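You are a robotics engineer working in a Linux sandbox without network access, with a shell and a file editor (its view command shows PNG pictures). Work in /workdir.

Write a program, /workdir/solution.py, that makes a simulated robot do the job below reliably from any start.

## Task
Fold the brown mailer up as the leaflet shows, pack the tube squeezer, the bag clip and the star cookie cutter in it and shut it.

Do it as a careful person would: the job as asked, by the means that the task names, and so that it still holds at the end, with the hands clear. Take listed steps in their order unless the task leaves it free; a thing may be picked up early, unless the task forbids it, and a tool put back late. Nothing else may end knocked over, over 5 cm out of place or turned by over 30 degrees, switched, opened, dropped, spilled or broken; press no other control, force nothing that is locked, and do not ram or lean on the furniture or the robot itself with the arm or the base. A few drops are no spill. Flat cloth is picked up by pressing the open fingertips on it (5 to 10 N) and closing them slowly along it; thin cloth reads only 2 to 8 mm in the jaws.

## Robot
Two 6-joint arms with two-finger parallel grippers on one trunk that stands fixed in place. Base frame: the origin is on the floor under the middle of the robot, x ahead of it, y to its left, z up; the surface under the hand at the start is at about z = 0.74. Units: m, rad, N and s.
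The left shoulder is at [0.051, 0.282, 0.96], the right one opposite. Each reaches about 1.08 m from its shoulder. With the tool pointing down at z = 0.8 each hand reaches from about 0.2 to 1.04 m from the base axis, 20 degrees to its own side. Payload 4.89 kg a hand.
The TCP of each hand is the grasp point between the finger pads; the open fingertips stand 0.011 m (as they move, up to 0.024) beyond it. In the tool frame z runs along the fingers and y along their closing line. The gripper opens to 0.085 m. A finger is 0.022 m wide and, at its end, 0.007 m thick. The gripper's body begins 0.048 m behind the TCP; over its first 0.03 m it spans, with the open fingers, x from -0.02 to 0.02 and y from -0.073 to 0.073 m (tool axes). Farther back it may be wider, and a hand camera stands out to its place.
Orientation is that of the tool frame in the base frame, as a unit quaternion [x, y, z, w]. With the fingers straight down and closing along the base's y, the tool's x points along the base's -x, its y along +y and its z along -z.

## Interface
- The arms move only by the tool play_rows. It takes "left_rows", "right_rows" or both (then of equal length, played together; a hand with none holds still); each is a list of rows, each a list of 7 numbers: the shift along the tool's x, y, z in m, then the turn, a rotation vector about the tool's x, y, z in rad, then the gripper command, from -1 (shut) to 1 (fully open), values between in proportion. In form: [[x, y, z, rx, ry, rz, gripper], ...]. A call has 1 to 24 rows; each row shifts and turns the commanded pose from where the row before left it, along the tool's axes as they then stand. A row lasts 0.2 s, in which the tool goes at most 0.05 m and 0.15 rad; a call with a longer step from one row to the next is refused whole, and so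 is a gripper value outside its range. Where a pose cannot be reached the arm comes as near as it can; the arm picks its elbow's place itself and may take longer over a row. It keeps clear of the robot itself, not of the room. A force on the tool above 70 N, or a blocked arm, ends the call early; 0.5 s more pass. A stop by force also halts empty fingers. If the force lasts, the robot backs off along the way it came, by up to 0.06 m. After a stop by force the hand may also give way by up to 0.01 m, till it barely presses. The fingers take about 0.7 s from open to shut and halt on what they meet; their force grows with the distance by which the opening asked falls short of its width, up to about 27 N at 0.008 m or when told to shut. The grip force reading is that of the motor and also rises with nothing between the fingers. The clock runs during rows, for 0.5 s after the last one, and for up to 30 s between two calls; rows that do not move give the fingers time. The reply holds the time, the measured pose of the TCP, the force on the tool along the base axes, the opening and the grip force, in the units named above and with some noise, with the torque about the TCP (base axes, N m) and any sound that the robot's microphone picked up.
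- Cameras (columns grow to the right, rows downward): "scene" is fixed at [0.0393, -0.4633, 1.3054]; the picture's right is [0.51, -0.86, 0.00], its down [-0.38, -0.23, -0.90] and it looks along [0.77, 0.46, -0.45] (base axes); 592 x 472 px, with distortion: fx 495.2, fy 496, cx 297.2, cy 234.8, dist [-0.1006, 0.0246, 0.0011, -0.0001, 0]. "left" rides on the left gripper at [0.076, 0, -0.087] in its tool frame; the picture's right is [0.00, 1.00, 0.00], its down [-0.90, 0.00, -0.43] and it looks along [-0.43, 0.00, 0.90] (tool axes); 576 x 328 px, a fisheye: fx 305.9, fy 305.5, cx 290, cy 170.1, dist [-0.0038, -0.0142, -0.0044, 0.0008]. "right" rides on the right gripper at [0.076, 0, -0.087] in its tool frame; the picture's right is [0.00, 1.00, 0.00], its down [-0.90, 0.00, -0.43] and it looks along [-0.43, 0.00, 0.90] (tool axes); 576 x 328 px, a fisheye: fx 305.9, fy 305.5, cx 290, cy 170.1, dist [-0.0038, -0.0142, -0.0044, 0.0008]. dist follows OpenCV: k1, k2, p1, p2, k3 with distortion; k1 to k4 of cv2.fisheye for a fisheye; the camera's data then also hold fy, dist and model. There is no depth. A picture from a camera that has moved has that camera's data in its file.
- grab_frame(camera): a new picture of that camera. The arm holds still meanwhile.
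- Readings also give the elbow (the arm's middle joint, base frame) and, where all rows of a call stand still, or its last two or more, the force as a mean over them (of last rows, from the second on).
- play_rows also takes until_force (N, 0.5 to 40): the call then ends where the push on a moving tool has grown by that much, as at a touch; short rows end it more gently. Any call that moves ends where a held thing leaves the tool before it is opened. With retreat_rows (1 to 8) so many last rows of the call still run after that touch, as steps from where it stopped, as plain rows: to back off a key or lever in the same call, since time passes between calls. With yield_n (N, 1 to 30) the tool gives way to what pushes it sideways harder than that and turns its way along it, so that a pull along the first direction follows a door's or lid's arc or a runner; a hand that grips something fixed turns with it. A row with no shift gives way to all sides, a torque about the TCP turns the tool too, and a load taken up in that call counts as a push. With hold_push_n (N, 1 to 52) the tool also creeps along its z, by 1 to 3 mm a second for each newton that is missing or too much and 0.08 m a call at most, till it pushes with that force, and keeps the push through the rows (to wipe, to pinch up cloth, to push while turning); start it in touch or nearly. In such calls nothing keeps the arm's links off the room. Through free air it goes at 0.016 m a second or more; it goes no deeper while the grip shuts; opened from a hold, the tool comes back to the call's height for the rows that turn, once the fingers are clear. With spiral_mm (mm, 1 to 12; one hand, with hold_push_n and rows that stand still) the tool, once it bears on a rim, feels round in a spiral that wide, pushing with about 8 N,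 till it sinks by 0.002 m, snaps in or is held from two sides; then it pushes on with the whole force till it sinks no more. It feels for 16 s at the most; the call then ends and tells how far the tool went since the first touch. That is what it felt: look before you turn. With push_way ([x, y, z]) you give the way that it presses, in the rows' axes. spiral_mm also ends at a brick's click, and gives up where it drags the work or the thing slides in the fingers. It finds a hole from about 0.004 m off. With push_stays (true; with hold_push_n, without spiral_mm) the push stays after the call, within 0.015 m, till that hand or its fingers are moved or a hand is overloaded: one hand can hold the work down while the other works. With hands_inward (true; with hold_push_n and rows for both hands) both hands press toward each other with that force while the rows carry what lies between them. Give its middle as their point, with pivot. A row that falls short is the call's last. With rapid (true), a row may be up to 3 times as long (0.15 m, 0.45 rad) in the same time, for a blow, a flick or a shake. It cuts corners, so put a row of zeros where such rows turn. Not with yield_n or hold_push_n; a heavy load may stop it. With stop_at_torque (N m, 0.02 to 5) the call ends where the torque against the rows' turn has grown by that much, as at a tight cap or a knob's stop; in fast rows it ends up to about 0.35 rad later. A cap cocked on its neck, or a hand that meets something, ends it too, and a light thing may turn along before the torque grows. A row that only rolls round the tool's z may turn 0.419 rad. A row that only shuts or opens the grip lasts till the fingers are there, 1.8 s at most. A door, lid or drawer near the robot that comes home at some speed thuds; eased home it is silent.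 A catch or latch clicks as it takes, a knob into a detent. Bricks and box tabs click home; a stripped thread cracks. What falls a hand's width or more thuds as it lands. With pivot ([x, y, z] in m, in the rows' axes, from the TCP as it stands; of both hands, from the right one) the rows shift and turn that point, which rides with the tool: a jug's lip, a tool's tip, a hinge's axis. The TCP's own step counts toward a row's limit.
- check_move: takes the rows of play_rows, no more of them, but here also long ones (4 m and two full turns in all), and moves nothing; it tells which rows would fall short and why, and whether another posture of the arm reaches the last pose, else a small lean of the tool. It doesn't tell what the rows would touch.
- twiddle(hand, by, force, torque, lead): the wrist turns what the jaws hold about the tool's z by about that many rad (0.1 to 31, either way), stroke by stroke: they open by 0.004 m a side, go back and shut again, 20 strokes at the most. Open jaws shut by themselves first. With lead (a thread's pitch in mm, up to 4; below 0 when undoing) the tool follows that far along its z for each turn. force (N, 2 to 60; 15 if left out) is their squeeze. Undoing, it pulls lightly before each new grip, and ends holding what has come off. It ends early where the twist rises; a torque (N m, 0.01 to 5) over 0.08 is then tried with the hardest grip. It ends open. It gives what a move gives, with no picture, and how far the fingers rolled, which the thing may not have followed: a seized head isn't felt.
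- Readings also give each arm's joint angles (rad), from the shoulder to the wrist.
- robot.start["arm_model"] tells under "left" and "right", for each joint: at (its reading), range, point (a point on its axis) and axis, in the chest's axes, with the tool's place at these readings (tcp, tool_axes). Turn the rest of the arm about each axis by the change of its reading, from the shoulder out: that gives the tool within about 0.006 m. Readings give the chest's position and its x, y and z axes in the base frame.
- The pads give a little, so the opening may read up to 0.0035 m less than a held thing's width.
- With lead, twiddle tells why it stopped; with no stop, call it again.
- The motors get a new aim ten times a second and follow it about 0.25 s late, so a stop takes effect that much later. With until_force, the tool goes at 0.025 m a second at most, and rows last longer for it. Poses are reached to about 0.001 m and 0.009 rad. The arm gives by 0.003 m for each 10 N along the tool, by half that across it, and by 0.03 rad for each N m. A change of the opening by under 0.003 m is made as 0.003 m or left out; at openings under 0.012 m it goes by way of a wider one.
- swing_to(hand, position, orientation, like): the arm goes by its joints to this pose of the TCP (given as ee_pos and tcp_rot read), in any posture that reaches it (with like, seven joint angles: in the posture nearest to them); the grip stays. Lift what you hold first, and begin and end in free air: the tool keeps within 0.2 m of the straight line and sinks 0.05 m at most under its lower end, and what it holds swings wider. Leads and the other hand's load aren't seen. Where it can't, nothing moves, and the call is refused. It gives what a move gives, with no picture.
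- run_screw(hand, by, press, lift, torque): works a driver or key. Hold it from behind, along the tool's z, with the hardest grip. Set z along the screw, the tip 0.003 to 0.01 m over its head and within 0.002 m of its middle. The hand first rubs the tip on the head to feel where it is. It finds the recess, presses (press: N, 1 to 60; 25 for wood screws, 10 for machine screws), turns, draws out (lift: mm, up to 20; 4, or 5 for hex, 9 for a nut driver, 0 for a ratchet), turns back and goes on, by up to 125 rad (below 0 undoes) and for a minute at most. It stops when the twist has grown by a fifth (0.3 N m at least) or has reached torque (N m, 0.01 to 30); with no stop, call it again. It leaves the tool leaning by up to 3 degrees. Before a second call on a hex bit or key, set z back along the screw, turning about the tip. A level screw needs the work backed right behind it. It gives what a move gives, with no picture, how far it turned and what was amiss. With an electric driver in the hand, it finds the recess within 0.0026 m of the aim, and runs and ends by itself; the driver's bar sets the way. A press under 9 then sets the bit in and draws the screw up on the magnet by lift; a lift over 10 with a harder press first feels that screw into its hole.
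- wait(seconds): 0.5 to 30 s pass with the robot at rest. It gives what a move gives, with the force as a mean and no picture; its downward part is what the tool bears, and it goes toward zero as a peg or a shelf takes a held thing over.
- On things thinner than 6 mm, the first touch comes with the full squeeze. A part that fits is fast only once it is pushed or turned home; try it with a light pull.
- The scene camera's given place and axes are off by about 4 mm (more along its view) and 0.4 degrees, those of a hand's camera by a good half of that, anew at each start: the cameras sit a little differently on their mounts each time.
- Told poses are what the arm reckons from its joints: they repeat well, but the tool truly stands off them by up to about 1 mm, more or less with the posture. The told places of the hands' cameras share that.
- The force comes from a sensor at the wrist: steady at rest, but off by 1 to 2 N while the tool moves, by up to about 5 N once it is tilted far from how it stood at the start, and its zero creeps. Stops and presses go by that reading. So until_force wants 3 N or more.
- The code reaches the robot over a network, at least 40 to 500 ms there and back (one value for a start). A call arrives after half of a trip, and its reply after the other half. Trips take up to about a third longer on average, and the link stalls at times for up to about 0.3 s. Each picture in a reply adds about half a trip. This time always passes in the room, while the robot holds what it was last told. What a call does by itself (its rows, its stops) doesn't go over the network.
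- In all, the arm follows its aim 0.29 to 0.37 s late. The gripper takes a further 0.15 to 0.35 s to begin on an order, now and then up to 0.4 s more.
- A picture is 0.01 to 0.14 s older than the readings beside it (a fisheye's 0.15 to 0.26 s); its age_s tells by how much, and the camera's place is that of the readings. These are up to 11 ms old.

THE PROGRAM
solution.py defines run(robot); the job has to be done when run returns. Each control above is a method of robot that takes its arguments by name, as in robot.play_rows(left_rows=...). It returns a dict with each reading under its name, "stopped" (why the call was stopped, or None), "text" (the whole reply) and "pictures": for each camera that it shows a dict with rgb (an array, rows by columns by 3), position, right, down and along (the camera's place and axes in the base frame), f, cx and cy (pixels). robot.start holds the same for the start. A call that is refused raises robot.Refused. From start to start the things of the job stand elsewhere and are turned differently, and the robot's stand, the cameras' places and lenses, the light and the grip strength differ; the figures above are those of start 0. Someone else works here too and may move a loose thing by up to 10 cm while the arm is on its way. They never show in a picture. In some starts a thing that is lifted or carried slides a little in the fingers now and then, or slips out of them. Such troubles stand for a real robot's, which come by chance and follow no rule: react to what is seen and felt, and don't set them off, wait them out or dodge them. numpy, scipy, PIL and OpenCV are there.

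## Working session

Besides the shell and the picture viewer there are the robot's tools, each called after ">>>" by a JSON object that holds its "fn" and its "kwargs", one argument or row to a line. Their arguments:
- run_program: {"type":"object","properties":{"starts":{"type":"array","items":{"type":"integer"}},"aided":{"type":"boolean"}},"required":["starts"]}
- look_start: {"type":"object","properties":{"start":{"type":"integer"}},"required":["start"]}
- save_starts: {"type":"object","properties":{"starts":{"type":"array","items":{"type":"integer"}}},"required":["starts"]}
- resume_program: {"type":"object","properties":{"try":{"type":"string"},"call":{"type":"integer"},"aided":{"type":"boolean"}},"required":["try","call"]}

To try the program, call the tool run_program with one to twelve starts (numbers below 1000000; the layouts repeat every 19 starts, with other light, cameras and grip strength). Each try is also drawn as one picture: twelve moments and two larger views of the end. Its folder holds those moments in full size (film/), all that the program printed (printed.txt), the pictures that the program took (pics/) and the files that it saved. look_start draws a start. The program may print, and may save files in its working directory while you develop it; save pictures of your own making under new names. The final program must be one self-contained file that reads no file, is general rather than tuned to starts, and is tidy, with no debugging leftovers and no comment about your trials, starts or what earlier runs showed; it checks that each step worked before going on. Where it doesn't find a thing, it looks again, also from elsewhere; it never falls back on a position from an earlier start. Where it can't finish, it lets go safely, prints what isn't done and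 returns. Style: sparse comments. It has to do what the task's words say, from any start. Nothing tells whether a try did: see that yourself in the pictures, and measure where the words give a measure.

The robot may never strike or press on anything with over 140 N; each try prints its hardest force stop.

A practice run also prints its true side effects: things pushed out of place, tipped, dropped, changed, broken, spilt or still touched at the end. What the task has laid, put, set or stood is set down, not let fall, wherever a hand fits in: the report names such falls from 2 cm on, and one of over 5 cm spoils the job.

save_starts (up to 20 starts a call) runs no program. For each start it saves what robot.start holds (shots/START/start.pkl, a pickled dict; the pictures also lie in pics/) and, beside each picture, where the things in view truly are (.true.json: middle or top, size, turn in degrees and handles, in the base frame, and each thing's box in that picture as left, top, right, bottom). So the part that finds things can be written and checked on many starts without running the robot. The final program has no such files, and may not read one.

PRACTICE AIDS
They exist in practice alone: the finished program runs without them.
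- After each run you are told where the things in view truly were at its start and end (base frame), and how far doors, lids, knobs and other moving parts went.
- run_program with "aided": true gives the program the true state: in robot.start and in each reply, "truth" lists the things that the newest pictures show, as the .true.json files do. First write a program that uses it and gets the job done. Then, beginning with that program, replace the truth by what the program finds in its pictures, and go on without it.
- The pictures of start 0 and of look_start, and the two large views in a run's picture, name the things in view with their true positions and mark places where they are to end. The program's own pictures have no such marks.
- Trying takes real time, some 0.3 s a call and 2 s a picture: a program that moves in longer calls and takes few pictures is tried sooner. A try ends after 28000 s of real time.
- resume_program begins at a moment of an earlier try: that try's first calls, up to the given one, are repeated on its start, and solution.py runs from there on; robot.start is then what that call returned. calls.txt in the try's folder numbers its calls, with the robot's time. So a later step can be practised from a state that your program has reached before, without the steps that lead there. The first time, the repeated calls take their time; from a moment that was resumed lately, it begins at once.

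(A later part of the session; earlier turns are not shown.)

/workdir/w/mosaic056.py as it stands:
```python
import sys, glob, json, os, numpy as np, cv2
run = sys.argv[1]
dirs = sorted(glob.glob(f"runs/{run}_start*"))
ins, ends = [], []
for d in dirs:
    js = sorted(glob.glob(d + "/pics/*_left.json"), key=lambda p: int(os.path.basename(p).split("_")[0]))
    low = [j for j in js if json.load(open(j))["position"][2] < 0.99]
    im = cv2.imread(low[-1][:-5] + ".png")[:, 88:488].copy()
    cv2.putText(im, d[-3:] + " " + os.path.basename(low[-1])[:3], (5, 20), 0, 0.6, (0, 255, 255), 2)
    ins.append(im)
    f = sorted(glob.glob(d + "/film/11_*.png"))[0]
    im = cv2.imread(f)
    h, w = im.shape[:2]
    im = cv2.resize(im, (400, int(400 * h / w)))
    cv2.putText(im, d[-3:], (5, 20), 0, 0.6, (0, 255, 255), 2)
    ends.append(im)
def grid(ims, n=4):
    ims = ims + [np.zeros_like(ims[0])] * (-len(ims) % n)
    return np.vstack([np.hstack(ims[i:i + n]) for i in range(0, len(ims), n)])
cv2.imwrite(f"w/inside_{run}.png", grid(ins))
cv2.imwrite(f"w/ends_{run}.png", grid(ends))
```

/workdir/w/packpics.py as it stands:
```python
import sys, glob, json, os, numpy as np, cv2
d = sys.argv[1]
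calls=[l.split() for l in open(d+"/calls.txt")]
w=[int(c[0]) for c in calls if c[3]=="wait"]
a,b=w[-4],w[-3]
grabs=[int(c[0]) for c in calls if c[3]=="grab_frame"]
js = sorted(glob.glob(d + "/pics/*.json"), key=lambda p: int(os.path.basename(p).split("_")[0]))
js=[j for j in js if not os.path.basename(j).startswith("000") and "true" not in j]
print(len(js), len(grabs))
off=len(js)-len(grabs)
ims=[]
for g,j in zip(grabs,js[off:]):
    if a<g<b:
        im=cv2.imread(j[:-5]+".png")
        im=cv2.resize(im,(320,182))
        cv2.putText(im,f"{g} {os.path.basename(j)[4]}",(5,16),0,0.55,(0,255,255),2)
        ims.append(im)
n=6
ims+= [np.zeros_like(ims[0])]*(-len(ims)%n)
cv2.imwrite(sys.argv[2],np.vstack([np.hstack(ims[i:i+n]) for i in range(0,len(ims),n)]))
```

```bash
cd /workdir && python3 w/mosaic056.py 069; for d in runs/069_*; do echo -n "$d ($(wc -c < $d/printed.txt) bytes printed): "; awk '$4=="wait"{printf "%d ", $1-p; p=$1} END{print "| end", $1-p}' $d/calls.txt; done; cmp solution.py old/final_d.py && echo same
```

```text
runs/069_start153 (0 bytes printed): 91 5 25 5 9 26 5 19 5 18 6 50 6 32 16 92 12 8 | end 6
runs/069_start154 (0 bytes printed): 94 5 22 5 9 26 5 19 5 18 6 47 6 32 16 82 12 8 | end 6
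runs/069_start155 (0 bytes printed): 96 5 23 5 9 26 5 19 5 19 6 49 6 30 16 106 13 8 | end 6
runs/069_start156 (0 bytes printed): 106 5 22 5 9 26 5 19 5 17 6 48 6 29 16 83 12 8 | end 6
runs/069_start157 (0 bytes printed): 93 5 24 5 9 26 5 18 5 21 6 47 6 32 15 83 12 8 | end 6
runs/069_start158 (0 bytes printed): 93 5 25 5 9 26 5 19 5 19 6 51 6 29 16 84 12 9 | end 6
runs/069_start159 (0 bytes printed): 97 5 23 5 9 26 5 19 5 18 6 49 6 27 16 83 12 8 | end 6
runs/069_start160 (0 bytes printed): 97 5 23 5 9 26 5 19 5 18 6 48 6 31 16 83 13 8 | end 6
runs/069_start161 (0 bytes printed): 107 5 23 5 9 27 5 18 5 19 6 48 6 31 16 83 12 8 | end 6
runs/069_start162 (0 bytes printed): 94 5 24 5 9 26 5 19 5 19 6 46 6 29 16 82 13 9 | end 6
same
```

View /workdir/w/inside_069.png

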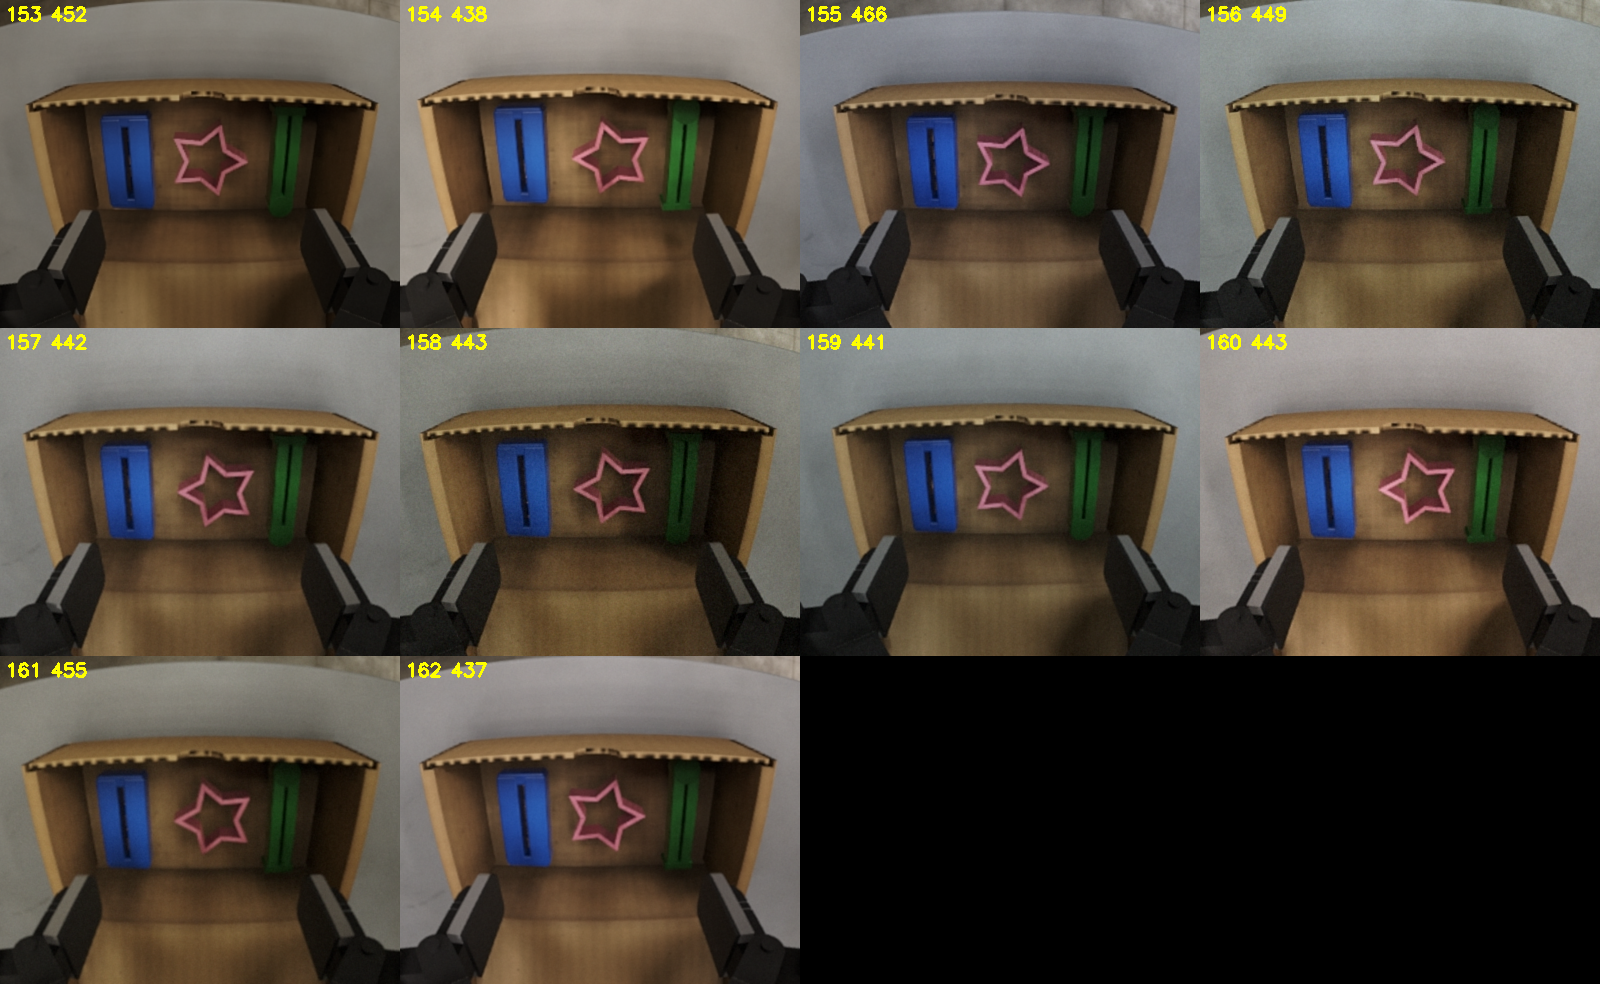

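View /workdir/w/ends_069.png

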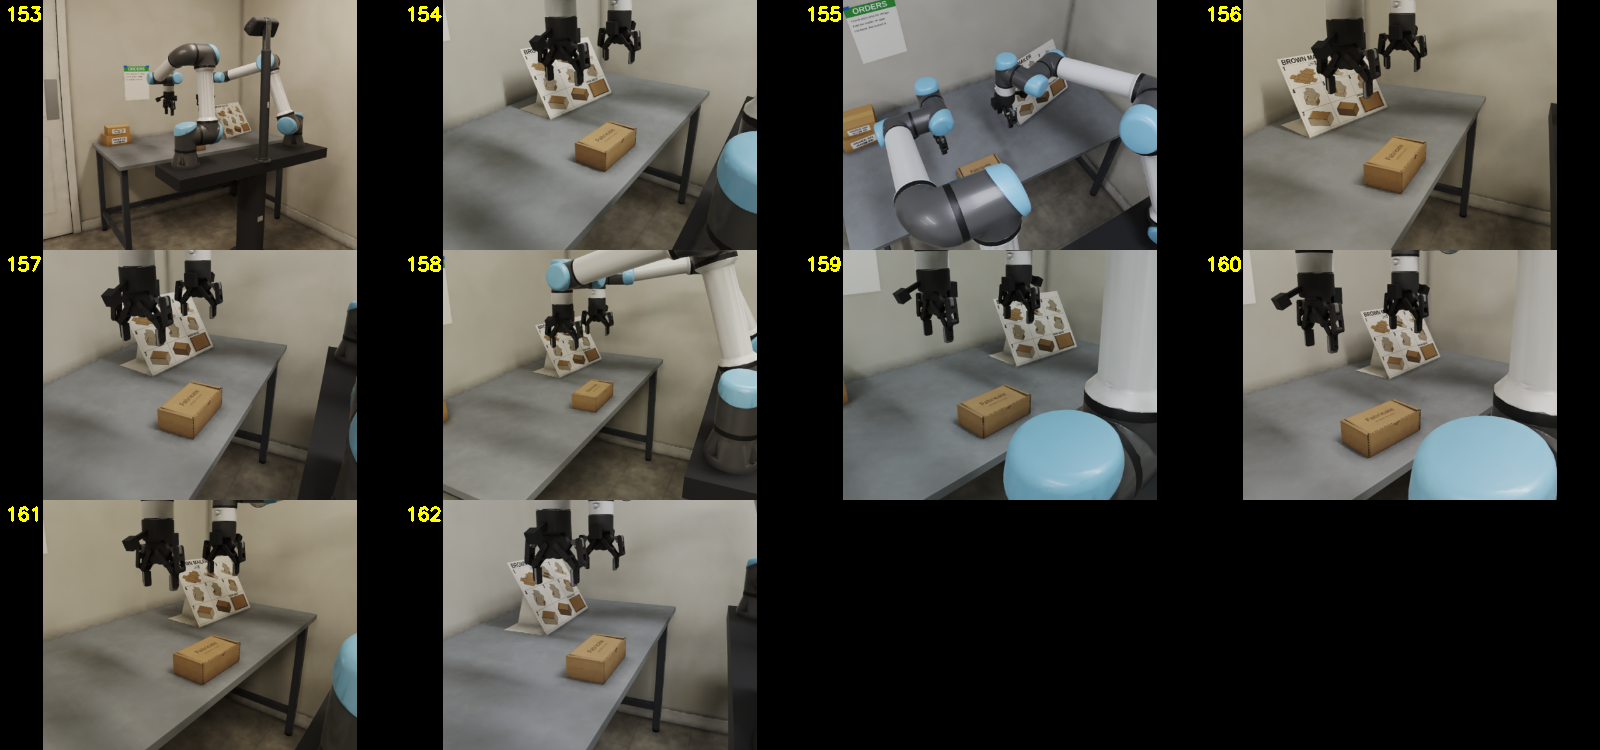

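```bash
cd /workdir && for s in 153 155; do python3 w/packpics.py runs/069_start$s w/pack_$s.png; done
python3 - <<'EOF'
import glob
for d in sorted(glob.glob("runs/06[89]_start*")):
    calls=[l.split() for l in open(d+"/calls.txt")]
    w=[int(c[0]) for c in calls if c[3]=="wait"]
    out=[];n=0
    for c in calls[:w[0]]:
        if c[3]=="grab_frame":
            out.append((str(n) if n else "")+"G"); n=0
        else: n+=1
    print(d[-3:], " ".join(out).replace(" G","G"))
EOF
```

```text
86 86
92 92
143 1GG 1GG 1GG 1GG 1G 1G 1G 4G 4G 2G 6G 1G 4G 4G 1GG 10GG 1GG 7GG 1GG 1GG 1G 1G 6G
144 1GG 1GG 1GG 1GG 1G 1G 1G 4G 4G 1G 4G 4G 2GG 10GG 1GG 5GG 1GG 1GG 1G 1G 7G
145 1GG 1GG 1GG 1GG 1G 1G 1G 4G 4G 2G 4G 4G 1GG 8GG 1GG 1GG 1G 1G 7G
146 1GG 1GG 1GG 1GG 1G 1G 1G 4G 4G 1G 4G 4G 2GG 11GG 1GG 8GG 1GG 8GG 1GG 1GG 1G 1G 7G
147 1GG 1GG 1GG 1GG 1G 1G 1G 6G 1G 4G 4G 1G 4G 4G 2GG 12GG 1GG 9GG 1GG 7GG 1GG 1GG 1G 1G 6G
148 1GG 1GG 1GG 1GG 1G 1G 1G 4G 4G 1G 4G 4G 2GG 11GG 1GG 7GG 1GG 1GG 1G 1G 6G
149 1GG 1GG 1GG 1GG 1G 1G 1G 4G 4G 1G 4G 4G 2GG 9GG 1GG 5GG 1GG 1GG 1G 1G 7G
150 1GG 1GG 1GG 1GG 1G 1G 1G 4G 4G 1G 4G 4G 1G 4G 4G 1GG 10GG 1GG 6GG 1GG 1GG 1G 1G 6G
151 1GG 1GG 1GG 1GG 1G 1G 1G 6G 1G 4G 4G 1G 4G 4G 1GG 8GG 1GG 1GG 1G 1G 6G
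152 1GG 1GG 1GG 1GG 1G 1G 2G 4G 4G 1G 4G 4G 1G 4G 4G 1GG 10GG 1GG 8GG 1GG 5GG 1GG 1GG 1G 1G 7G
153 1GG 1GG 1GG 1GG 1G 1G 1G 4G 4G 1G 4G 4G 2GG 10GG 1GG 5GG 1GG 1GG 1G 1G 6G
154 1GG 1GG 1GG 1GG 1G 1G 2G 4G 4G 1G 4G 4G 1GG 10GG 1GG 6GG 1GG 1GG 1G 1G 6G
155 1GG 1GG 1GG 1GG 1G 1G 1G 4G 4G 2G 4G 4G 1GG 10GG 1GG 9GG 1GG 1GG 1G 1G 7G
156 1GG 1GG 1GG 1GG 1G 1G 1G 4G 4G 1G 4G 4G 1G 4G 4G 1GG 11GG 1GG 7GG 1GG 1GG 1G 1G 6G
157 1GG 1GG 1GG 1GG 1G 1G 1G 4G 4G 2G 4G 4G 1GG 9GG 1GG 8GG 1GG 1GG 1G 1G 7G
158 1GG 1GG 1GG 1GG 1G 1G 1G 4G 4G 1G 4G 4G 1GG 10GG 1GG 6GG 1GG 1GG 1G 1G 7G
159 1GG 1GG 1GG 1GG 1G 1G 1G 4G 4G 1G 4G 4G 2GG 10GG 1GG 9GG 1GG 1GG 1G 1G 7G
160 1GG 1GG 1GG 1GG 1G 1G 2G 4G 4G 2G 4G 4G 1GG 11GG 1GG 7GG 1GG 1GG 1G 1G 6G
161 1GG 1GG 1GG 1GG 1G 1G 1G 4G 4G 1G 4G 4G 2GG 10GG 1GG 8GG 1GG 6GG 1GG 1GG 1G 1G 6G
162 1GG 1GG 1GG 1GG 1G 1G 1G 4G 4G 2G 4G 4G 1GG 10GG 1GG 7GG 1GG 1GG 1G 1G 6G
```

View /workdir/w/pack_155.png

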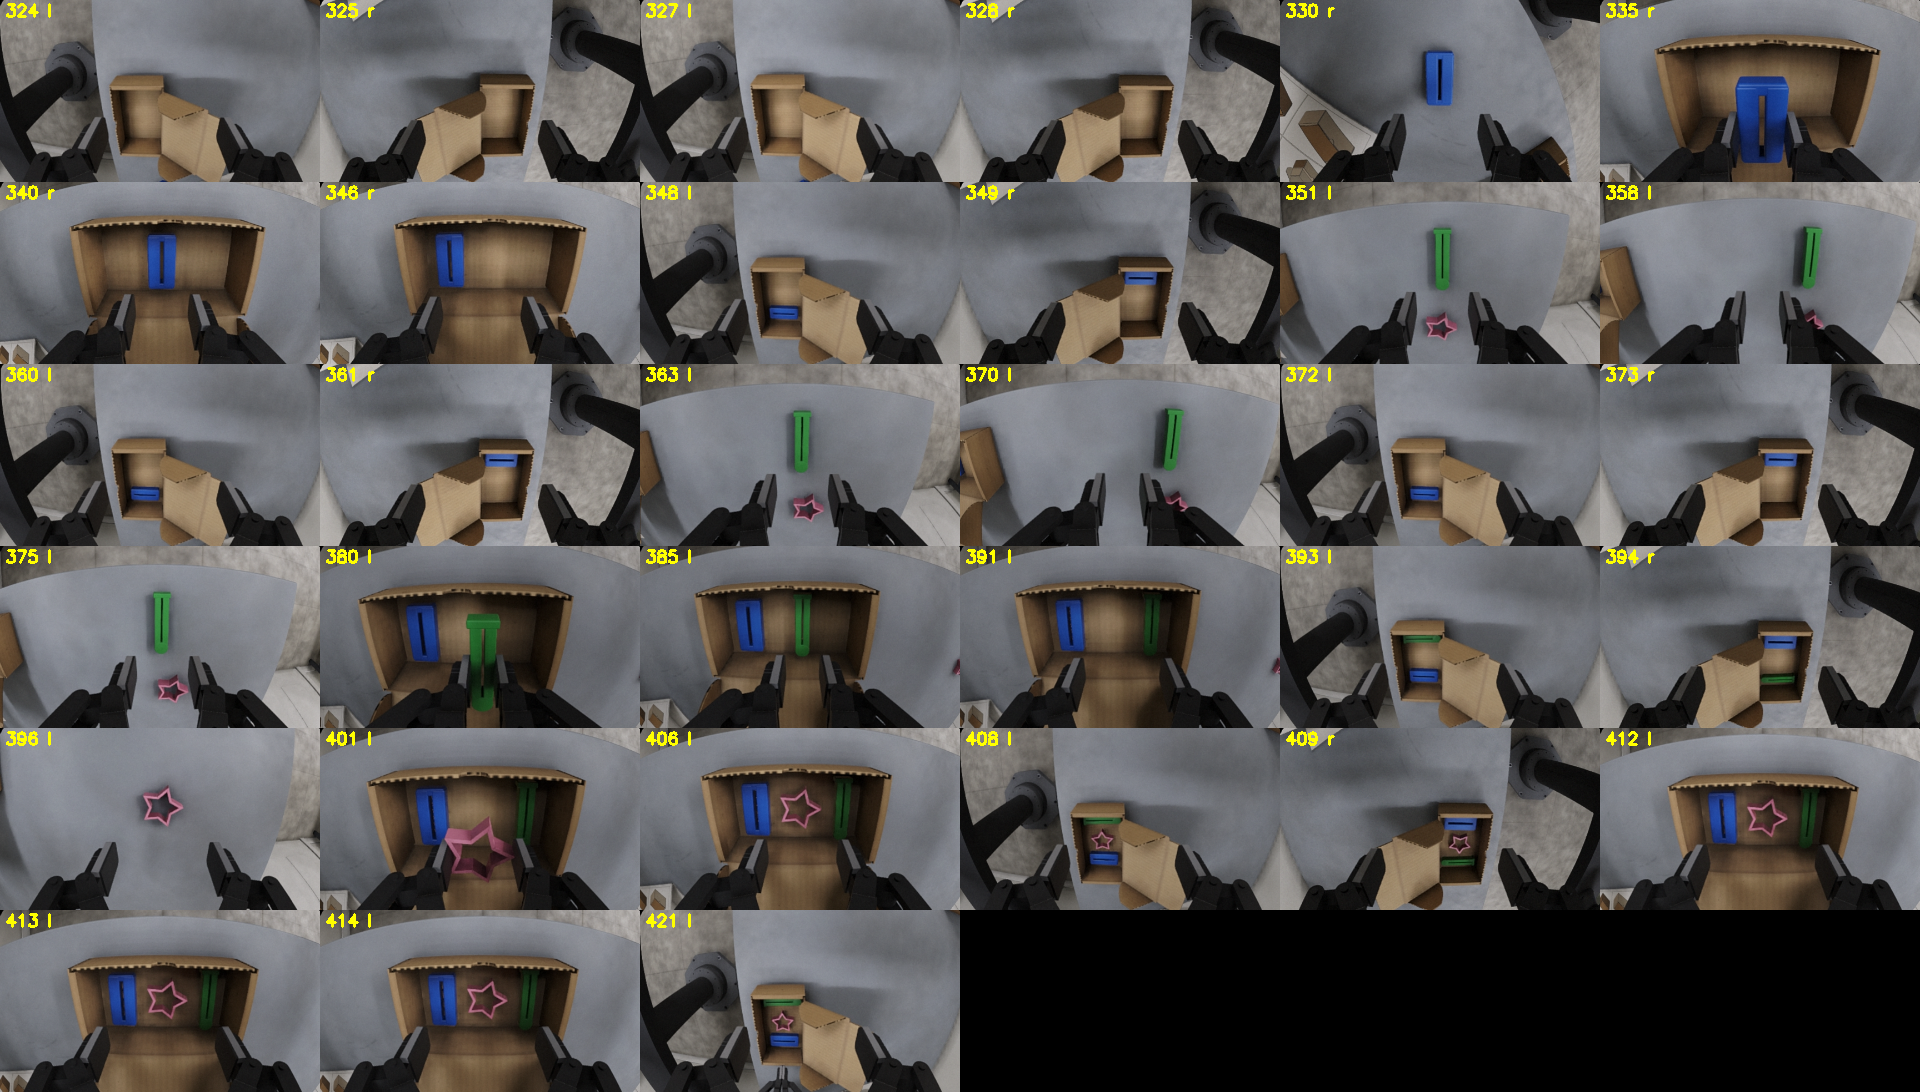

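View /workdir/w/pack_153.png

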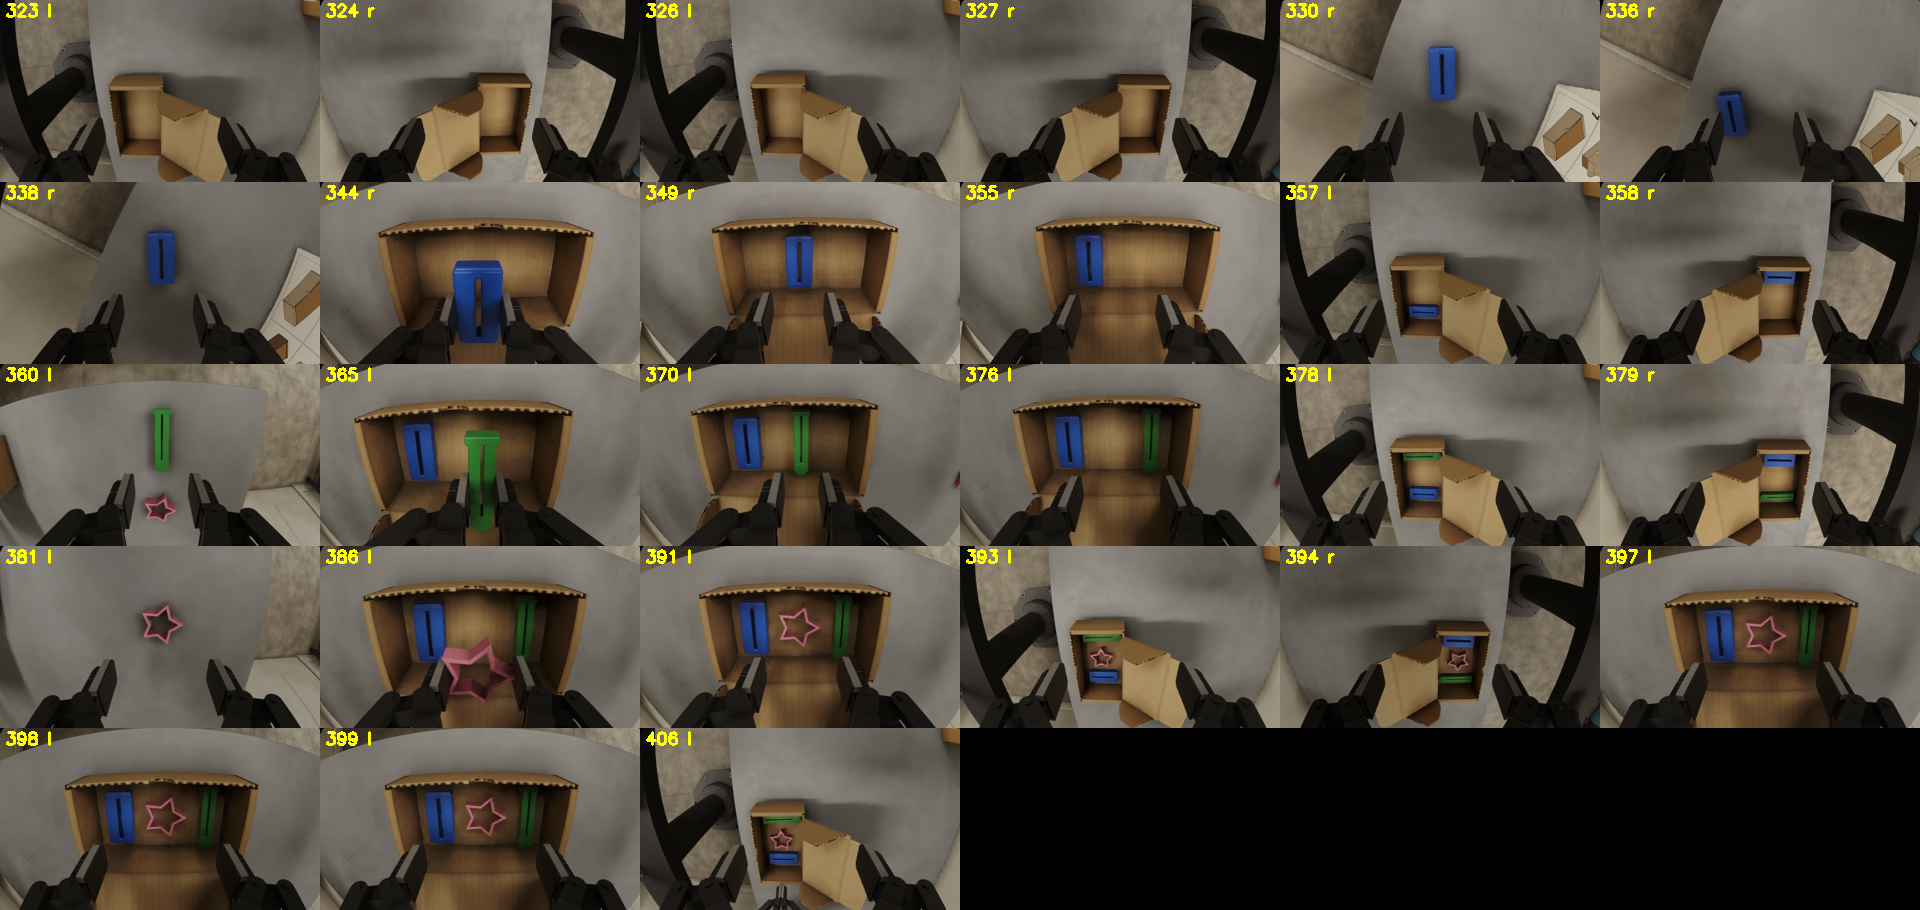

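```bash
cd /workdir && python3 - <<'EOF'
import glob, os, cv2, numpy as np
rows=[]
for s in (143,147,151):
    d=f"runs/068_start{s}"
    calls=[l.split() for l in open(d+"/calls.txt")]
    grabs=[int(c[0]) for c in calls if c[3]=="grab_frame"]
    js=sorted(glob.glob(d+"/pics/*.json"), key=lambda p:int(os.path.basename(p).split("_")[0]))
    js=[j for j in js if not os.path.basename(j).startswith("000")]
    k=[i for i in range(1,18) if grabs[i]-grabs[i-1]==7][0]
    ims=[]
    for g,j in list(zip(grabs,js))[k-1:k+4]:
        im=cv2.resize(cv2.imread(j[:-5]+".png"),(360,205))
        cv2.putText(im,f"{s}: {g} {os.path.basename(j)[4]}",(5,16),0,0.55,(0,255,255),2)
        ims.append(im)
    rows.append(np.hstack(ims))
cv2.imwrite("w/park_068.png",np.vstack(rows))
EOF
sed -n 1,400p solution.py
```

```text
"""Folds the brown mailer, packs three things in it and shuts it.

Lengths are in mm, with z = 0 on the table top; angles are in degrees.
The mailer's frame lies in the middle of its base, with x along the base and y toward the lid.
"""
import re

import cv2
import numpy as np
from scipy.spatial.transform import Rotation

HANDS = ("left", "right")
OTHER = {"left": "right", "right": "left"}
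SIDE = {"left": 1, "right": -1}
EX, EY, EZ = np.eye(3)
TABLE = 740 * EZ
OPEN = 85.0


class Failed(Exception):
    pass


def vec(*v):
    return np.array(v, float)


def unit(v):
    return np.asarray(v, float) / np.linalg.norm(v)


def sin(deg):
    return np.sin(np.radians(deg))


def cos(deg):
    return np.cos(np.radians(deg))


def wrap(deg, span=360):
    return (deg + span / 2) % span - span / 2


def turn(axis, deg):
    return Rotation.from_rotvec(np.radians(deg) * np.asarray(axis, float)).as_matrix()


def aim(way, camera):
    """Tool axes with the fingers along `way` and the hand camera on the side of `camera`."""
    z = unit(way)
    x = unit(camera - z * (camera @ z))
    return np.column_stack([x, np.cross(z, x), z])


def down(camera, deg=0):
    """Fingers down, the wrist leaning by `deg` toward the camera's side."""
    return turn(np.cross(EZ, unit(camera)), deg) @ aim(-EZ, camera)


def finger_length(width):
    """How far the fingertips stand beyond the TCP at this opening."""
    return np.sqrt(57.5 ** 2 - (width / 2 - 5.5) ** 2) - 33


class Frame:
    """A place on the table top."""

    def __init__(self, x, y, yaw):
        self.origin, self.yaw, self.axes = vec(x, y, 0), wrap(yaw), turn(EZ, yaw)

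    def out(self, p):
        return np.asarray(p, float) @ self.axes.T + self.origin

    def into(self, p):
        return (np.asarray(p, float) - self.origin) @ self.axes

    def near(self, other, gap, deg):
        return np.linalg.norm(self.origin - other.origin) < gap and abs(wrap(self.yaw - other.yaw)) < deg


ROOM = Frame(0, 0, 0)


class Arms:
    """Moves the fingertips through poses (point, axes, opening) that are given in `frame`."""

    def __init__(self, robot):
        self.robot, self.last, self.frame = robot, robot.start, ROOM
        self.goal = {h: self.measured(h) for h in HANDS}
        self.width = {h: self.opening(h) for h in HANDS}
        self.heard, self.carrier = "", None

    def opening(self, hand):
        return min(1000 * self.last[hand + "_gripper_width"], OPEN)

    def measured(self, hand):
        tcp = 1000 * vec(*self.last[hand + "_ee_pos"]) - TABLE
        return tcp, Rotation.from_quat(self.last[hand + "_tcp_rot"]).as_matrix()

    def pose(self, hand):
        tcp, axes = self.goal[hand]
        tip = tcp + axes[:, 2] * finger_length(self.width[hand])
        return self.frame.into(tip), self.frame.axes.T @ axes, self.width[hand]

    def tip(self, hand):
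        tcp, axes = self.measured(hand)
        return self.frame.into(tcp + axes[:, 2] * finger_length(self.opening(hand)))

    def force(self, hand):
        return vec(*self.last.get(hand + "_mean force", self.last[hand + "_contact_force"])) @ self.frame.axes

    def _state(self, hand, point, axes, width):
        """A pose as numbers to interpolate: point, lean, roll (within the wrist's range) and opening."""
        axes = self.frame.axes @ axes
        lean = Rotation.align_vectors([axes[:, 2]], [-EZ])[0]
        x = -lean.inv().apply(axes[:, 0])
        middle = -20 * SIDE[hand]
        roll = middle + wrap(np.degrees(np.arctan2(x[1], x[0])) - middle)
        return vec(*point, *lean.as_rotvec()[:2], np.radians(roll), width)

    def _steps(self, states, step):
        """Cuts the legs between the states into steps that fit in a row."""
        steps = {h: [self._state(h, *self.pose(h))] for h in states}
        for i in range(max(map(len, states.values()))):
            legs = {h: (steps[h][-1], s[min(i, len(s) - 1)] - steps[h][-1]) for h, s in states.items()}
            count = 1
            for _, d in legs.values():
                angle = np.linalg.norm(d[3:5]) + abs(d[5])
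                count = max(count, (np.linalg.norm(d[:3]) + 24 * angle) / step, angle / 0.14, abs(d[6]) / 20)
            count = int(np.ceil(count - 1e-6))
            for hand, (begin, d) in legs.items():
                steps[hand] += [begin + d * k / count for k in range(1, count + 1)]
        return {h: s[1:] for h, s in steps.items()}

    def _row(self, hand, state):
        axes = Rotation.from_rotvec([*state[3:5], 0]).as_matrix() @ turn(EZ, np.degrees(state[5])) @ down(-EX)
        tcp = self.frame.out(state[:3]) - axes[:, 2] * finger_length(state[6])
        old_tcp, old_axes = self.goal[hand]
        self.goal[hand], self.width[hand] = (tcp, axes), state[6]
        spin = Rotation.from_matrix(old_axes.T @ axes).as_rotvec()
        grip = np.clip(2 * state[6] / OPEN - 1, -1, 1)
        return [float(x) for x in (*((tcp - old_tcp) @ old_axes / 1000), *spin, grip)]

    def move(self, paths, step=40, rest=2, free=False, **options):
        """Plays a pose or a list of poses for each hand, then rests. Returns why it ended early, or None.

        `free` says that the hands end in free air, where the commanded pose can be taken from the readings."""
        states = {h: [self._state(h, *pose) for pose in (p if isinstance(p, list) else [p])] for h, p in paths.items()}
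        states = {h: s + s[-1:] * rest for h, s in self._steps(states, step).items()}
        while left := len(next(iter(states.values()))):
            count = left if left <= 24 else min(24, left - 4)
            rows = {h + "_rows": [self._row(h, state) for state in s[:count]] for h, s in states.items()}
            self.take(self.robot.play_rows(**rows, **options))
            why = self.last["stopped"]
            for hand in states:
                off = np.linalg.norm(self.measured(hand)[0] - self.goal[hand][0])
                if why or off > 4 + np.linalg.norm(self.force(hand)) or free and count == left:
                    self.goal[hand] = self.measured(hand)
            if why and (self.carrier or "left the tool" not in why):
                return why
            if why:
                count = min(int(re.search(r"row (\d+)", self.last["text"])[1]), left - 1)
            states = {h: s[count:] for h, s in states.items()}
            if count < left:
                states = self._steps(states, 45)
        return None

    def take(self, reply):
        self.last = reply
        self.heard += reply["text"]

    def shift(self, hand, by, width=None, **options):
        point, axes, now = self.pose(hand)
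        return self.move({hand: (point + by, axes, now if width is None else width)}, **options)

    def wait(self, seconds):
        self.take(self.robot.wait(seconds=seconds))

    def bulk(self, hand, arm):
        """Balls (middle, radius) that cover a hand's fingers and, with `arm`, the rest of it up to the elbow."""
        tcp, axes = self.measured(hand)
        half = self.opening(hand) / 2
        balls = [(0, s * y, back, radius) for s in (1, -1) for y, back, radius in (
            (half + 4, 6, 14), (half + 4, 18, 14), (half + 4, 30, 14), (half + 12, 48, 21), (24 + half / 2, 64, 24),
            (45 + half / 4, 80, 24), (12, 72, 24))]
        if arm:
            balls += [(76, 0, 120, 40), (0, 0, 105, 55), (0, 0, 150, 60), (0, 0, 200, 70), (0, 0, 275, 150)]
        balls = [(tcp + axes @ (x, y, finger_length(2 * half) - back), radius) for x, y, back, radius in balls]
        if arm:
            elbow = 1000 * vec(*self.last[hand + "_elbow"]) - TABLE
            balls += [(point, 120) for point in np.linspace(balls[-1][0], elbow, 5)]
        return balls


CARD = 3.0
MAILER = "brown mailer"
SQUEEZER, CLIP, STAR = THINGS = "tube squeezer", "bag clip", "star cookie cutter"
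WIDTH = {SQUEEZER: 34, CLIP: 20, STAR: 48}
LENGTH = {SQUEEZER: 72, CLIP: 86, STAR: 53}
HEIGHT = 16


def mailer_panels():
    """Each panel of the blank: its parent, a point on its crease, the way it lies from there, and its outline."""
    def whole(half):
        return half + [(-x, y) for x, y in half[::-1]]

    panels = {
        "base": (None, None, None, whole([(93.4, -51.5), (93.4, 51.5)])),
        "front": ("base", (0, -51.5), -EY, whole([(90, -51.5), (90, -114.4)])),
        "back": ("base", (0, 51.5), EY, whole([(90, 51.5), (90, 114.3)])),
        "lid": ("back", (0, 114.3), EY, whole([(82.2, 114.3), (82.2, 214)])),
        "flap": ("lid", (0, 214), EY, whole([(77, 214), (77, 251), (74.3, 261), (67, 268.3), (57, 271)])),
    }
    ear = [(90, 54.5), (136, 54.5), (136, 96), (115, 110), (90, 111)]
    for hand in HANDS:
        s = -SIDE[hand]
        for name, parent, outline in [
            ("front ear", "front", [(x, -y) for x, y in ear]),
            ("back ear", "back", ear),
            ("wing", "lid", [(82.2, 115), (97, 118), (109, 125), (122, 140), (135.4, 160),
                             (135.4, 190), (82.2, 207)]),
            ("outer", "base", [(93.4, -52.5), (156.4, -52.5), (156.4, 52.5), (93.4, 52.5)]),
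            ("top", hand + " outer", [(156.4, -52.5), (163.1, -52.5), (163.1, 52.5), (156.4, 52.5)]),
            ("inner", hand + " top", [(163.1, -49), (223.4, -45.5), (223.4, 45.5), (163.1, 49)]),
        ]:
            panels[f"{hand} {name}"] = parent, (s * outline[0][0], 0), s * EX, [(s * x, y) for x, y in outline]
    return panels


PANELS = mailer_panels()


def prism(outline, low, high):
    return np.array([(x, y, z) for z in (low, high) for x, y in outline], float)


def mailer_solids(angles):
    """The corners of each panel with the creases bent by `angles`."""
    moves, solids = {}, []
    for name, (parent, crease, way, outline) in PANELS.items():
        spin, shift = moves.get(parent, (np.eye(3), np.zeros(3)))
        if angles.get(name):
            bend, point = turn(np.cross(way, EZ), angles[name]), vec(*crease, CARD / 2)
            spin, shift = spin @ bend, shift + spin @ (point - bend @ point)
        moves[name] = spin, shift
        solids.append(prism(outline, 0, CARD) @ spin.T + shift)
    return solids


def thing_solids(thing, low, on_edge):
    """Convex parts of a thing that is gripped along y."""
    if thing == STAR:
        def corner(radius, deg):
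            return radius * sin(deg), radius * cos(deg)
        outlines = [[(0, 0), corner(16, d - 36), corner(28, d), corner(16, d + 36)] for d in range(0, 360, 72)]
    else:
        x, y = LENGTH[thing] / 2, WIDTH[thing] / 2
        outlines = [[(a * (x - c), b * (y - 3 + c)) for a in (1, -1) for b in (1, -1) for c in (0, 3)]]
    solids = np.array([prism(outline, -HEIGHT / 2, HEIGHT / 2) for outline in outlines]) @ turn(EX, 90 * on_edge).T
    return solids + (low - solids[..., 2].min()) * EZ


class View:
    """A hand camera's picture, as masks of the things' colours that can be laid out on the table top."""

    def __init__(self, hand, picture, balls, edge):
        self.hand, self.picture, self.balls, self.edge = hand, picture, balls, edge
        self.eye = 1000 * vec(*picture["position"]) - TABLE
        self.axes = np.column_stack([picture[k] for k in ("right", "down", "along")])
        rows, columns = np.indices(picture["rgb"].shape[:2])
        x, y = (columns - picture["cx"]) / picture["f"], (rows - picture["cy"]) / picture["fy"]
        slant = np.hypot(x, y)
        rays = np.dstack([x * np.sinc(slant / np.pi), y * np.sinc(slant / np.pi), np.cos(slant)]) @ self.axes.T
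        clear = (rays[..., 2] < -0.2) & (slant < 1.02)
        for middle, radius in balls:
            distance = np.linalg.norm(middle - self.eye)
            clear &= rays @ unit(middle - self.eye) < np.sqrt(1 - min(radius / distance, 0.5) ** 2)

        red, green, blue = np.moveaxis(np.log(cv2.GaussianBlur(picture["rgb"].astype("f4"), (0, 0), 0.7) + 8), 2, 0)
        light, warm, lush = (red + green + blue) / 3, red - blue, green - (red + blue) / 2
        ground = self.eye - rays * self.eye[2] / np.minimum(rays[..., 2:], -0.2)
        table = clear & (ground[..., 0] > edge) & (ground[..., 0] < edge + 600) & (np.abs(ground[..., 1]) < 650)
        grey = table & (np.abs(warm) < 0.35) & (np.abs(lush) < 0.1)
        if grey.sum() > 500:
            grey &= warm < np.percentile(warm[grey], 40)
            light, warm, lush = (layer - np.median(layer[grey]) for layer in (light, warm, lush))
        card = cv2.erode((table & (warm > 0.18)).astype("u1"), np.ones((5, 5))) > 0
        tone = min(np.percentile(warm[card], 25), 0.36) if card.any() else 0.36

        def ramp(layer, low, high):
            return np.clip((layer - low) / (high - low), 0, 1)

        pink = ramp(-lush, 0.05, 0.13) * ramp(warm + 0.4 * lush, -0.1, 0)
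        self.masks = {SQUEEZER: ramp(-warm, 0.3, 0.8), CLIP: ramp(lush - 0.15 * np.abs(warm), 0.18, 0.42),
                      STAR: pink.copy(), MAILER: ramp(warm / tone, 0.45, 0.9)}
        rims = cv2.findContours((pink > 0.5).astype("u1"), cv2.RETR_EXTERNAL, cv2.CHAIN_APPROX_SIMPLE)[0]
        self.masks[STAR] = np.maximum(pink, cv2.drawContours(np.zeros_like(pink), rims, -1, 1, -1))
        coloured = cv2.dilate(sum(self.masks[thing] for thing in THINGS), np.ones((5, 5))) > 0.5
        self.known = {what: (clear & ~coloured if what == MAILER else clear).astype("f4") for what in self.masks}
        self.shade = np.dstack([light, warm, clear.astype("f4")])

    def lay_out(self, image, corner, shape, pitch):
        """The image as it falls on the table, in cells of `pitch`; columns run along x and rows along y."""
        rows, columns = np.indices(shape)
        ground = np.dstack([corner[0] + pitch * columns, corner[1] + pitch * rows, np.zeros(shape)])
        x, y, z = np.moveaxis((ground - self.eye) @ self.axes, 2, 0)
        p, off = self.picture, np.hypot(x, y) + 1e-9
        slant = np.minimum(np.arctan2(off, z), 1.3)
        scale = slant * np.polyval([*p["dist"][::-1], 1], slant ** 2) / off
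        u, v = p["cx"] + p["f"] * scale * x, p["cy"] + p["fy"] * scale * y
        return cv2.remap(image, u.astype("f4"), v.astype("f4"), cv2.INTER_LINEAR)

    def evidence(self, what, corner, shape, pitch):
        seen, known = (self.lay_out(image[what], corner, shape, pitch) for image in (self.masks, self.known))
        return seen, known * (corner[0] + pitch * np.arange(shape[1], dtype="f4") > self.edge + 4)

    def cast(self, solids, mount):
        """Where the solids' corners seem to fall on the table, with the camera `mount` (mm, degrees) off its place."""
        eye, spin = self.eye + self.axes @ mount[:3], turn(self.axes @ mount[3:], 1)
        rays = [(solid - eye) @ spin for solid in solids]
        return [self.eye[:2] - ray[:, :2] * self.eye[2] / np.minimum(ray[:, 2:], -40) for ray in rays]


def draw(shadows, corner, shape, pitch):
    image = np.zeros((2 * shape[0], 2 * shape[1]), "u1")
    for points in shadows:
        hull = cv2.convexHull(np.round(((points - corner) * 2 / pitch + 0.5) * 16).astype("i4"))
        cv2.fillConvexPoly(image, hull, 255, cv2.LINE_8, 4)
    return cv2.resize(image, shape[::-1], interpolation=cv2.INTER_AREA).astype("f4") / 255


def fit(views, what, model, guess, doubt, pitches=(4, 2, 1)):
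    """Adjusts numbers from `guess` till the outline of the solids that `model` makes of them covers `what`.

    Returns the numbers and the share of the outlined and the coloured area on which the two disagree."""
    numbers, doubt = vec(*guess), vec(*doubt)
    for pitch in pitches:
        solids, mounts = model(numbers)
        patches = []
        for view in views:
            points = np.clip(np.vstack(view.cast(solids, mounts[view.hand])), view.eye[:2] - 650, view.eye[:2] + 650)
            corner = points.min(0) - 10 * pitch
            shape = tuple(((points.max(0) - corner) / pitch + 11).astype(int)[::-1])
            patches.append((view, (corner, shape, pitch), *view.evidence(what, corner, shape, pitch)))

        def misfit(numbers):
            solids, mounts = model(numbers)
            gaps = [(draw(view.cast(solids, mounts[view.hand]), *grid) - seen) * known
                    for view, grid, seen, known in patches]
            return np.concatenate([cv2.GaussianBlur(gap, (0, 0), 1.5).ravel() for gap in gaps])

        weight, nudges = 0.4 * pitch ** 2, pitch * np.clip(doubt / 20, 0.25, 1.5)
        for _ in range(8):
            slopes = np.float32([(misfit(numbers + d) - misfit(numbers - d)) / (2 * d.sum()) for d in np.diag(nudges)])
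            change = np.linalg.solve(weight * slopes @ slopes.T + np.diag(doubt ** -2),
                                     weight * slopes @ misfit(numbers) + (numbers - guess) / doubt ** 2)
            numbers -= change
            if np.abs(change / nudges).max() < 0.3:
                break
    area = sum((seen * known).sum() for _, _, seen, known in patches)
    return numbers, np.abs(misfit(numbers)).sum() / (area + 1) if area * pitch ** 2 > 400 else 1.0


def search(views, what, solids, near, pitch, yaws):
    """The place on the table where the solids' outline covers most of `what`, allowing for parallax as at `near`."""
    corner, shape = vec(100, -1000), (2000 // pitch, 1300 // pitch)
    half = int(1.3 * np.linalg.norm(np.vstack(solids)[:, :2], axis=1).max() / pitch) + 4
    votes = [(2 * seen - 1) * known for seen, known in (view.evidence(what, corner, shape, pitch) for view in views)]
    best = -np.inf, None
    for yaw in yaws:
        placed = [Frame(*near[:2], yaw).out(solid) for solid in solids]
        score = 0
        for view, vote in zip(views, votes):
            stamp = draw(view.cast(placed, np.zeros(6)), near[:2] - half * pitch, (2 * half + 1,) * 2, pitch)
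            stamp = 1.5 * stamp - 0.5 * cv2.dilate(stamp, np.ones((5, 5)))
            score = score + cv2.filter2D(vote, -1, stamp, borderType=cv2.BORDER_CONSTANT)
        _, top, _, cell = cv2.minMaxLoc(score)
        if top > best[0]:
            best = top, Frame(*(corner + pitch * vec(*cell)), yaw)
    return best[1]


def table_edge(views):
    """The x of the table's front edge: the line along y on which all views show a step in colour."""
    corner, shape, pitch = vec(250, -600), (600, 220), 2
    steps = []
    for view in views:
        plan = view.lay_out(view.shade, corner, shape, pitch)
        step = np.abs(plan[:, 4:, :2] - plan[:, :-4, :2]) @ (1, 3)
        steps.append(np.where(np.minimum(plan[:, 4:, 2], plan[:, :-4, 2]) > 0.99, np.minimum(step, 0.3), np.nan))
    steps = np.vstack(steps)
    score = np.nansum(steps, 0) / (np.isfinite(steps).sum(0) + 200)
    return corner[0] + pitch * (2 + np.argmax(score))


class Crease:
    """A level fold line through `point`, whose panel lies flat along `out` and bows by `bow` when it is lifted."""

    def __init__(self, point, out, length, bow=0):
```

View /workdir/w/park_068.png

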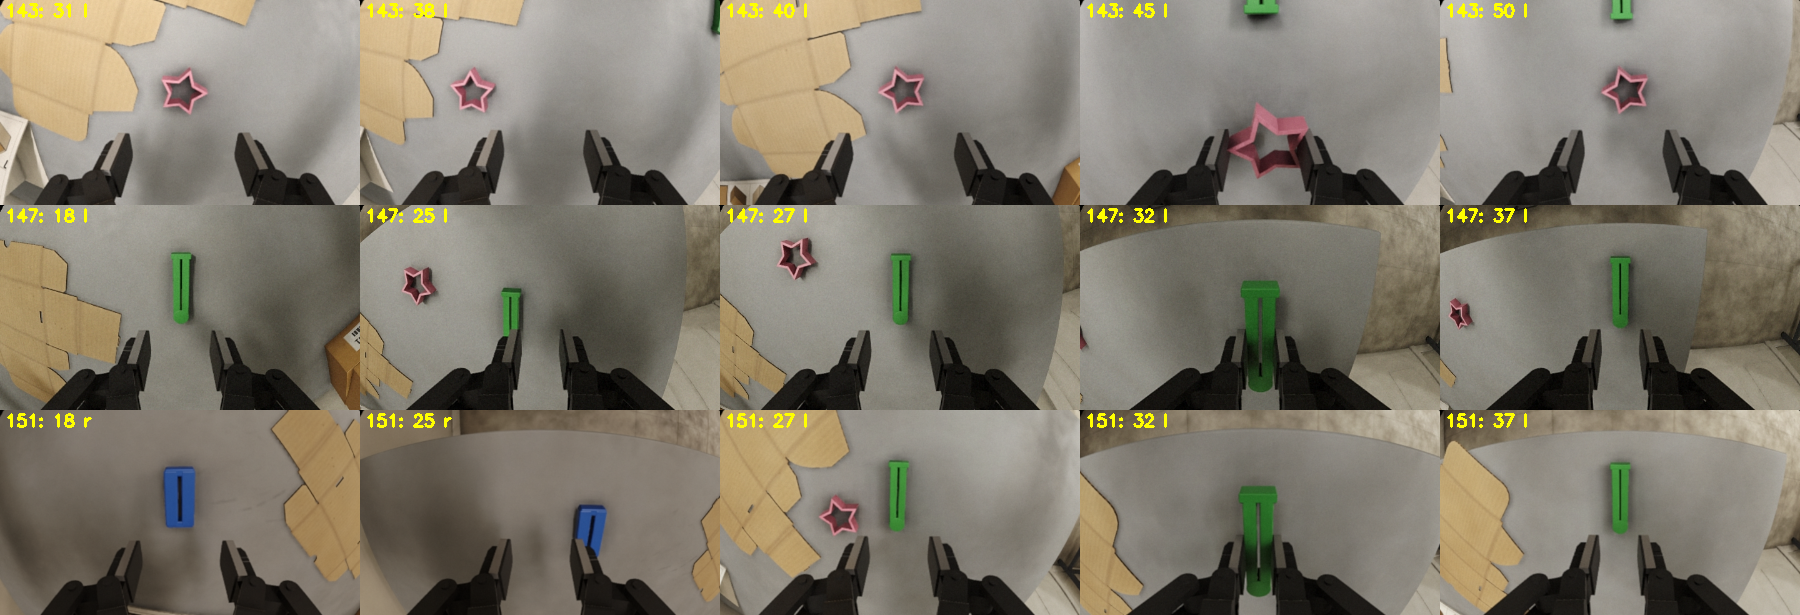

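```bash
cd /workdir && cmp solution.py old/final_d.py && echo "solution.py = tested build"; grep -nE "open\(|truth|imwrite|imread|pickle|np\.(save|load)|print\(|sleep|^import|^from" solution.py; grep -n "#" solution.py; python3 -m pyflakes solution.py 2>&1 | head
```

```text
solution.py = tested build
6:import re
8:import cv2
9:import numpy as np
10:from scipy.spatial.transform import Rotation
1249:        print(f"Stopped: {reason}. Not done: {', '.join(name for name, _ in steps)}.")
612:    for width, seating in (8, 0), (14, 40):  # the second press is free of the fingers' drag
688:SURVEY = (500, 260, 18), (620, 200, 0)  # x, y and lean of the hands
689:SLOTS = {SQUEEZER: (8, 49), CLIP: (-20, -56), STAR: (-7, -7)}  # x in the tray: set down at, pushed to
695:        self.edge = 0  # x of the table's front edge
699:        self.across = self.facing = None  # the two workplaces: for the long walls, and for the rest
701:        self.loose = set()  # the creases whose angles are measured anew at each look
704:    # Looking
849:    # Handling the things
959:    # Placing and holding the mailer
1049:    # Folding
1147:    # Packing and shutting
1161:        if not self.inside(thing) and abs(x) < 170 and abs(y) < 130:  # no room for the hand beside the tray
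python3.13: No module named pyflakes
```

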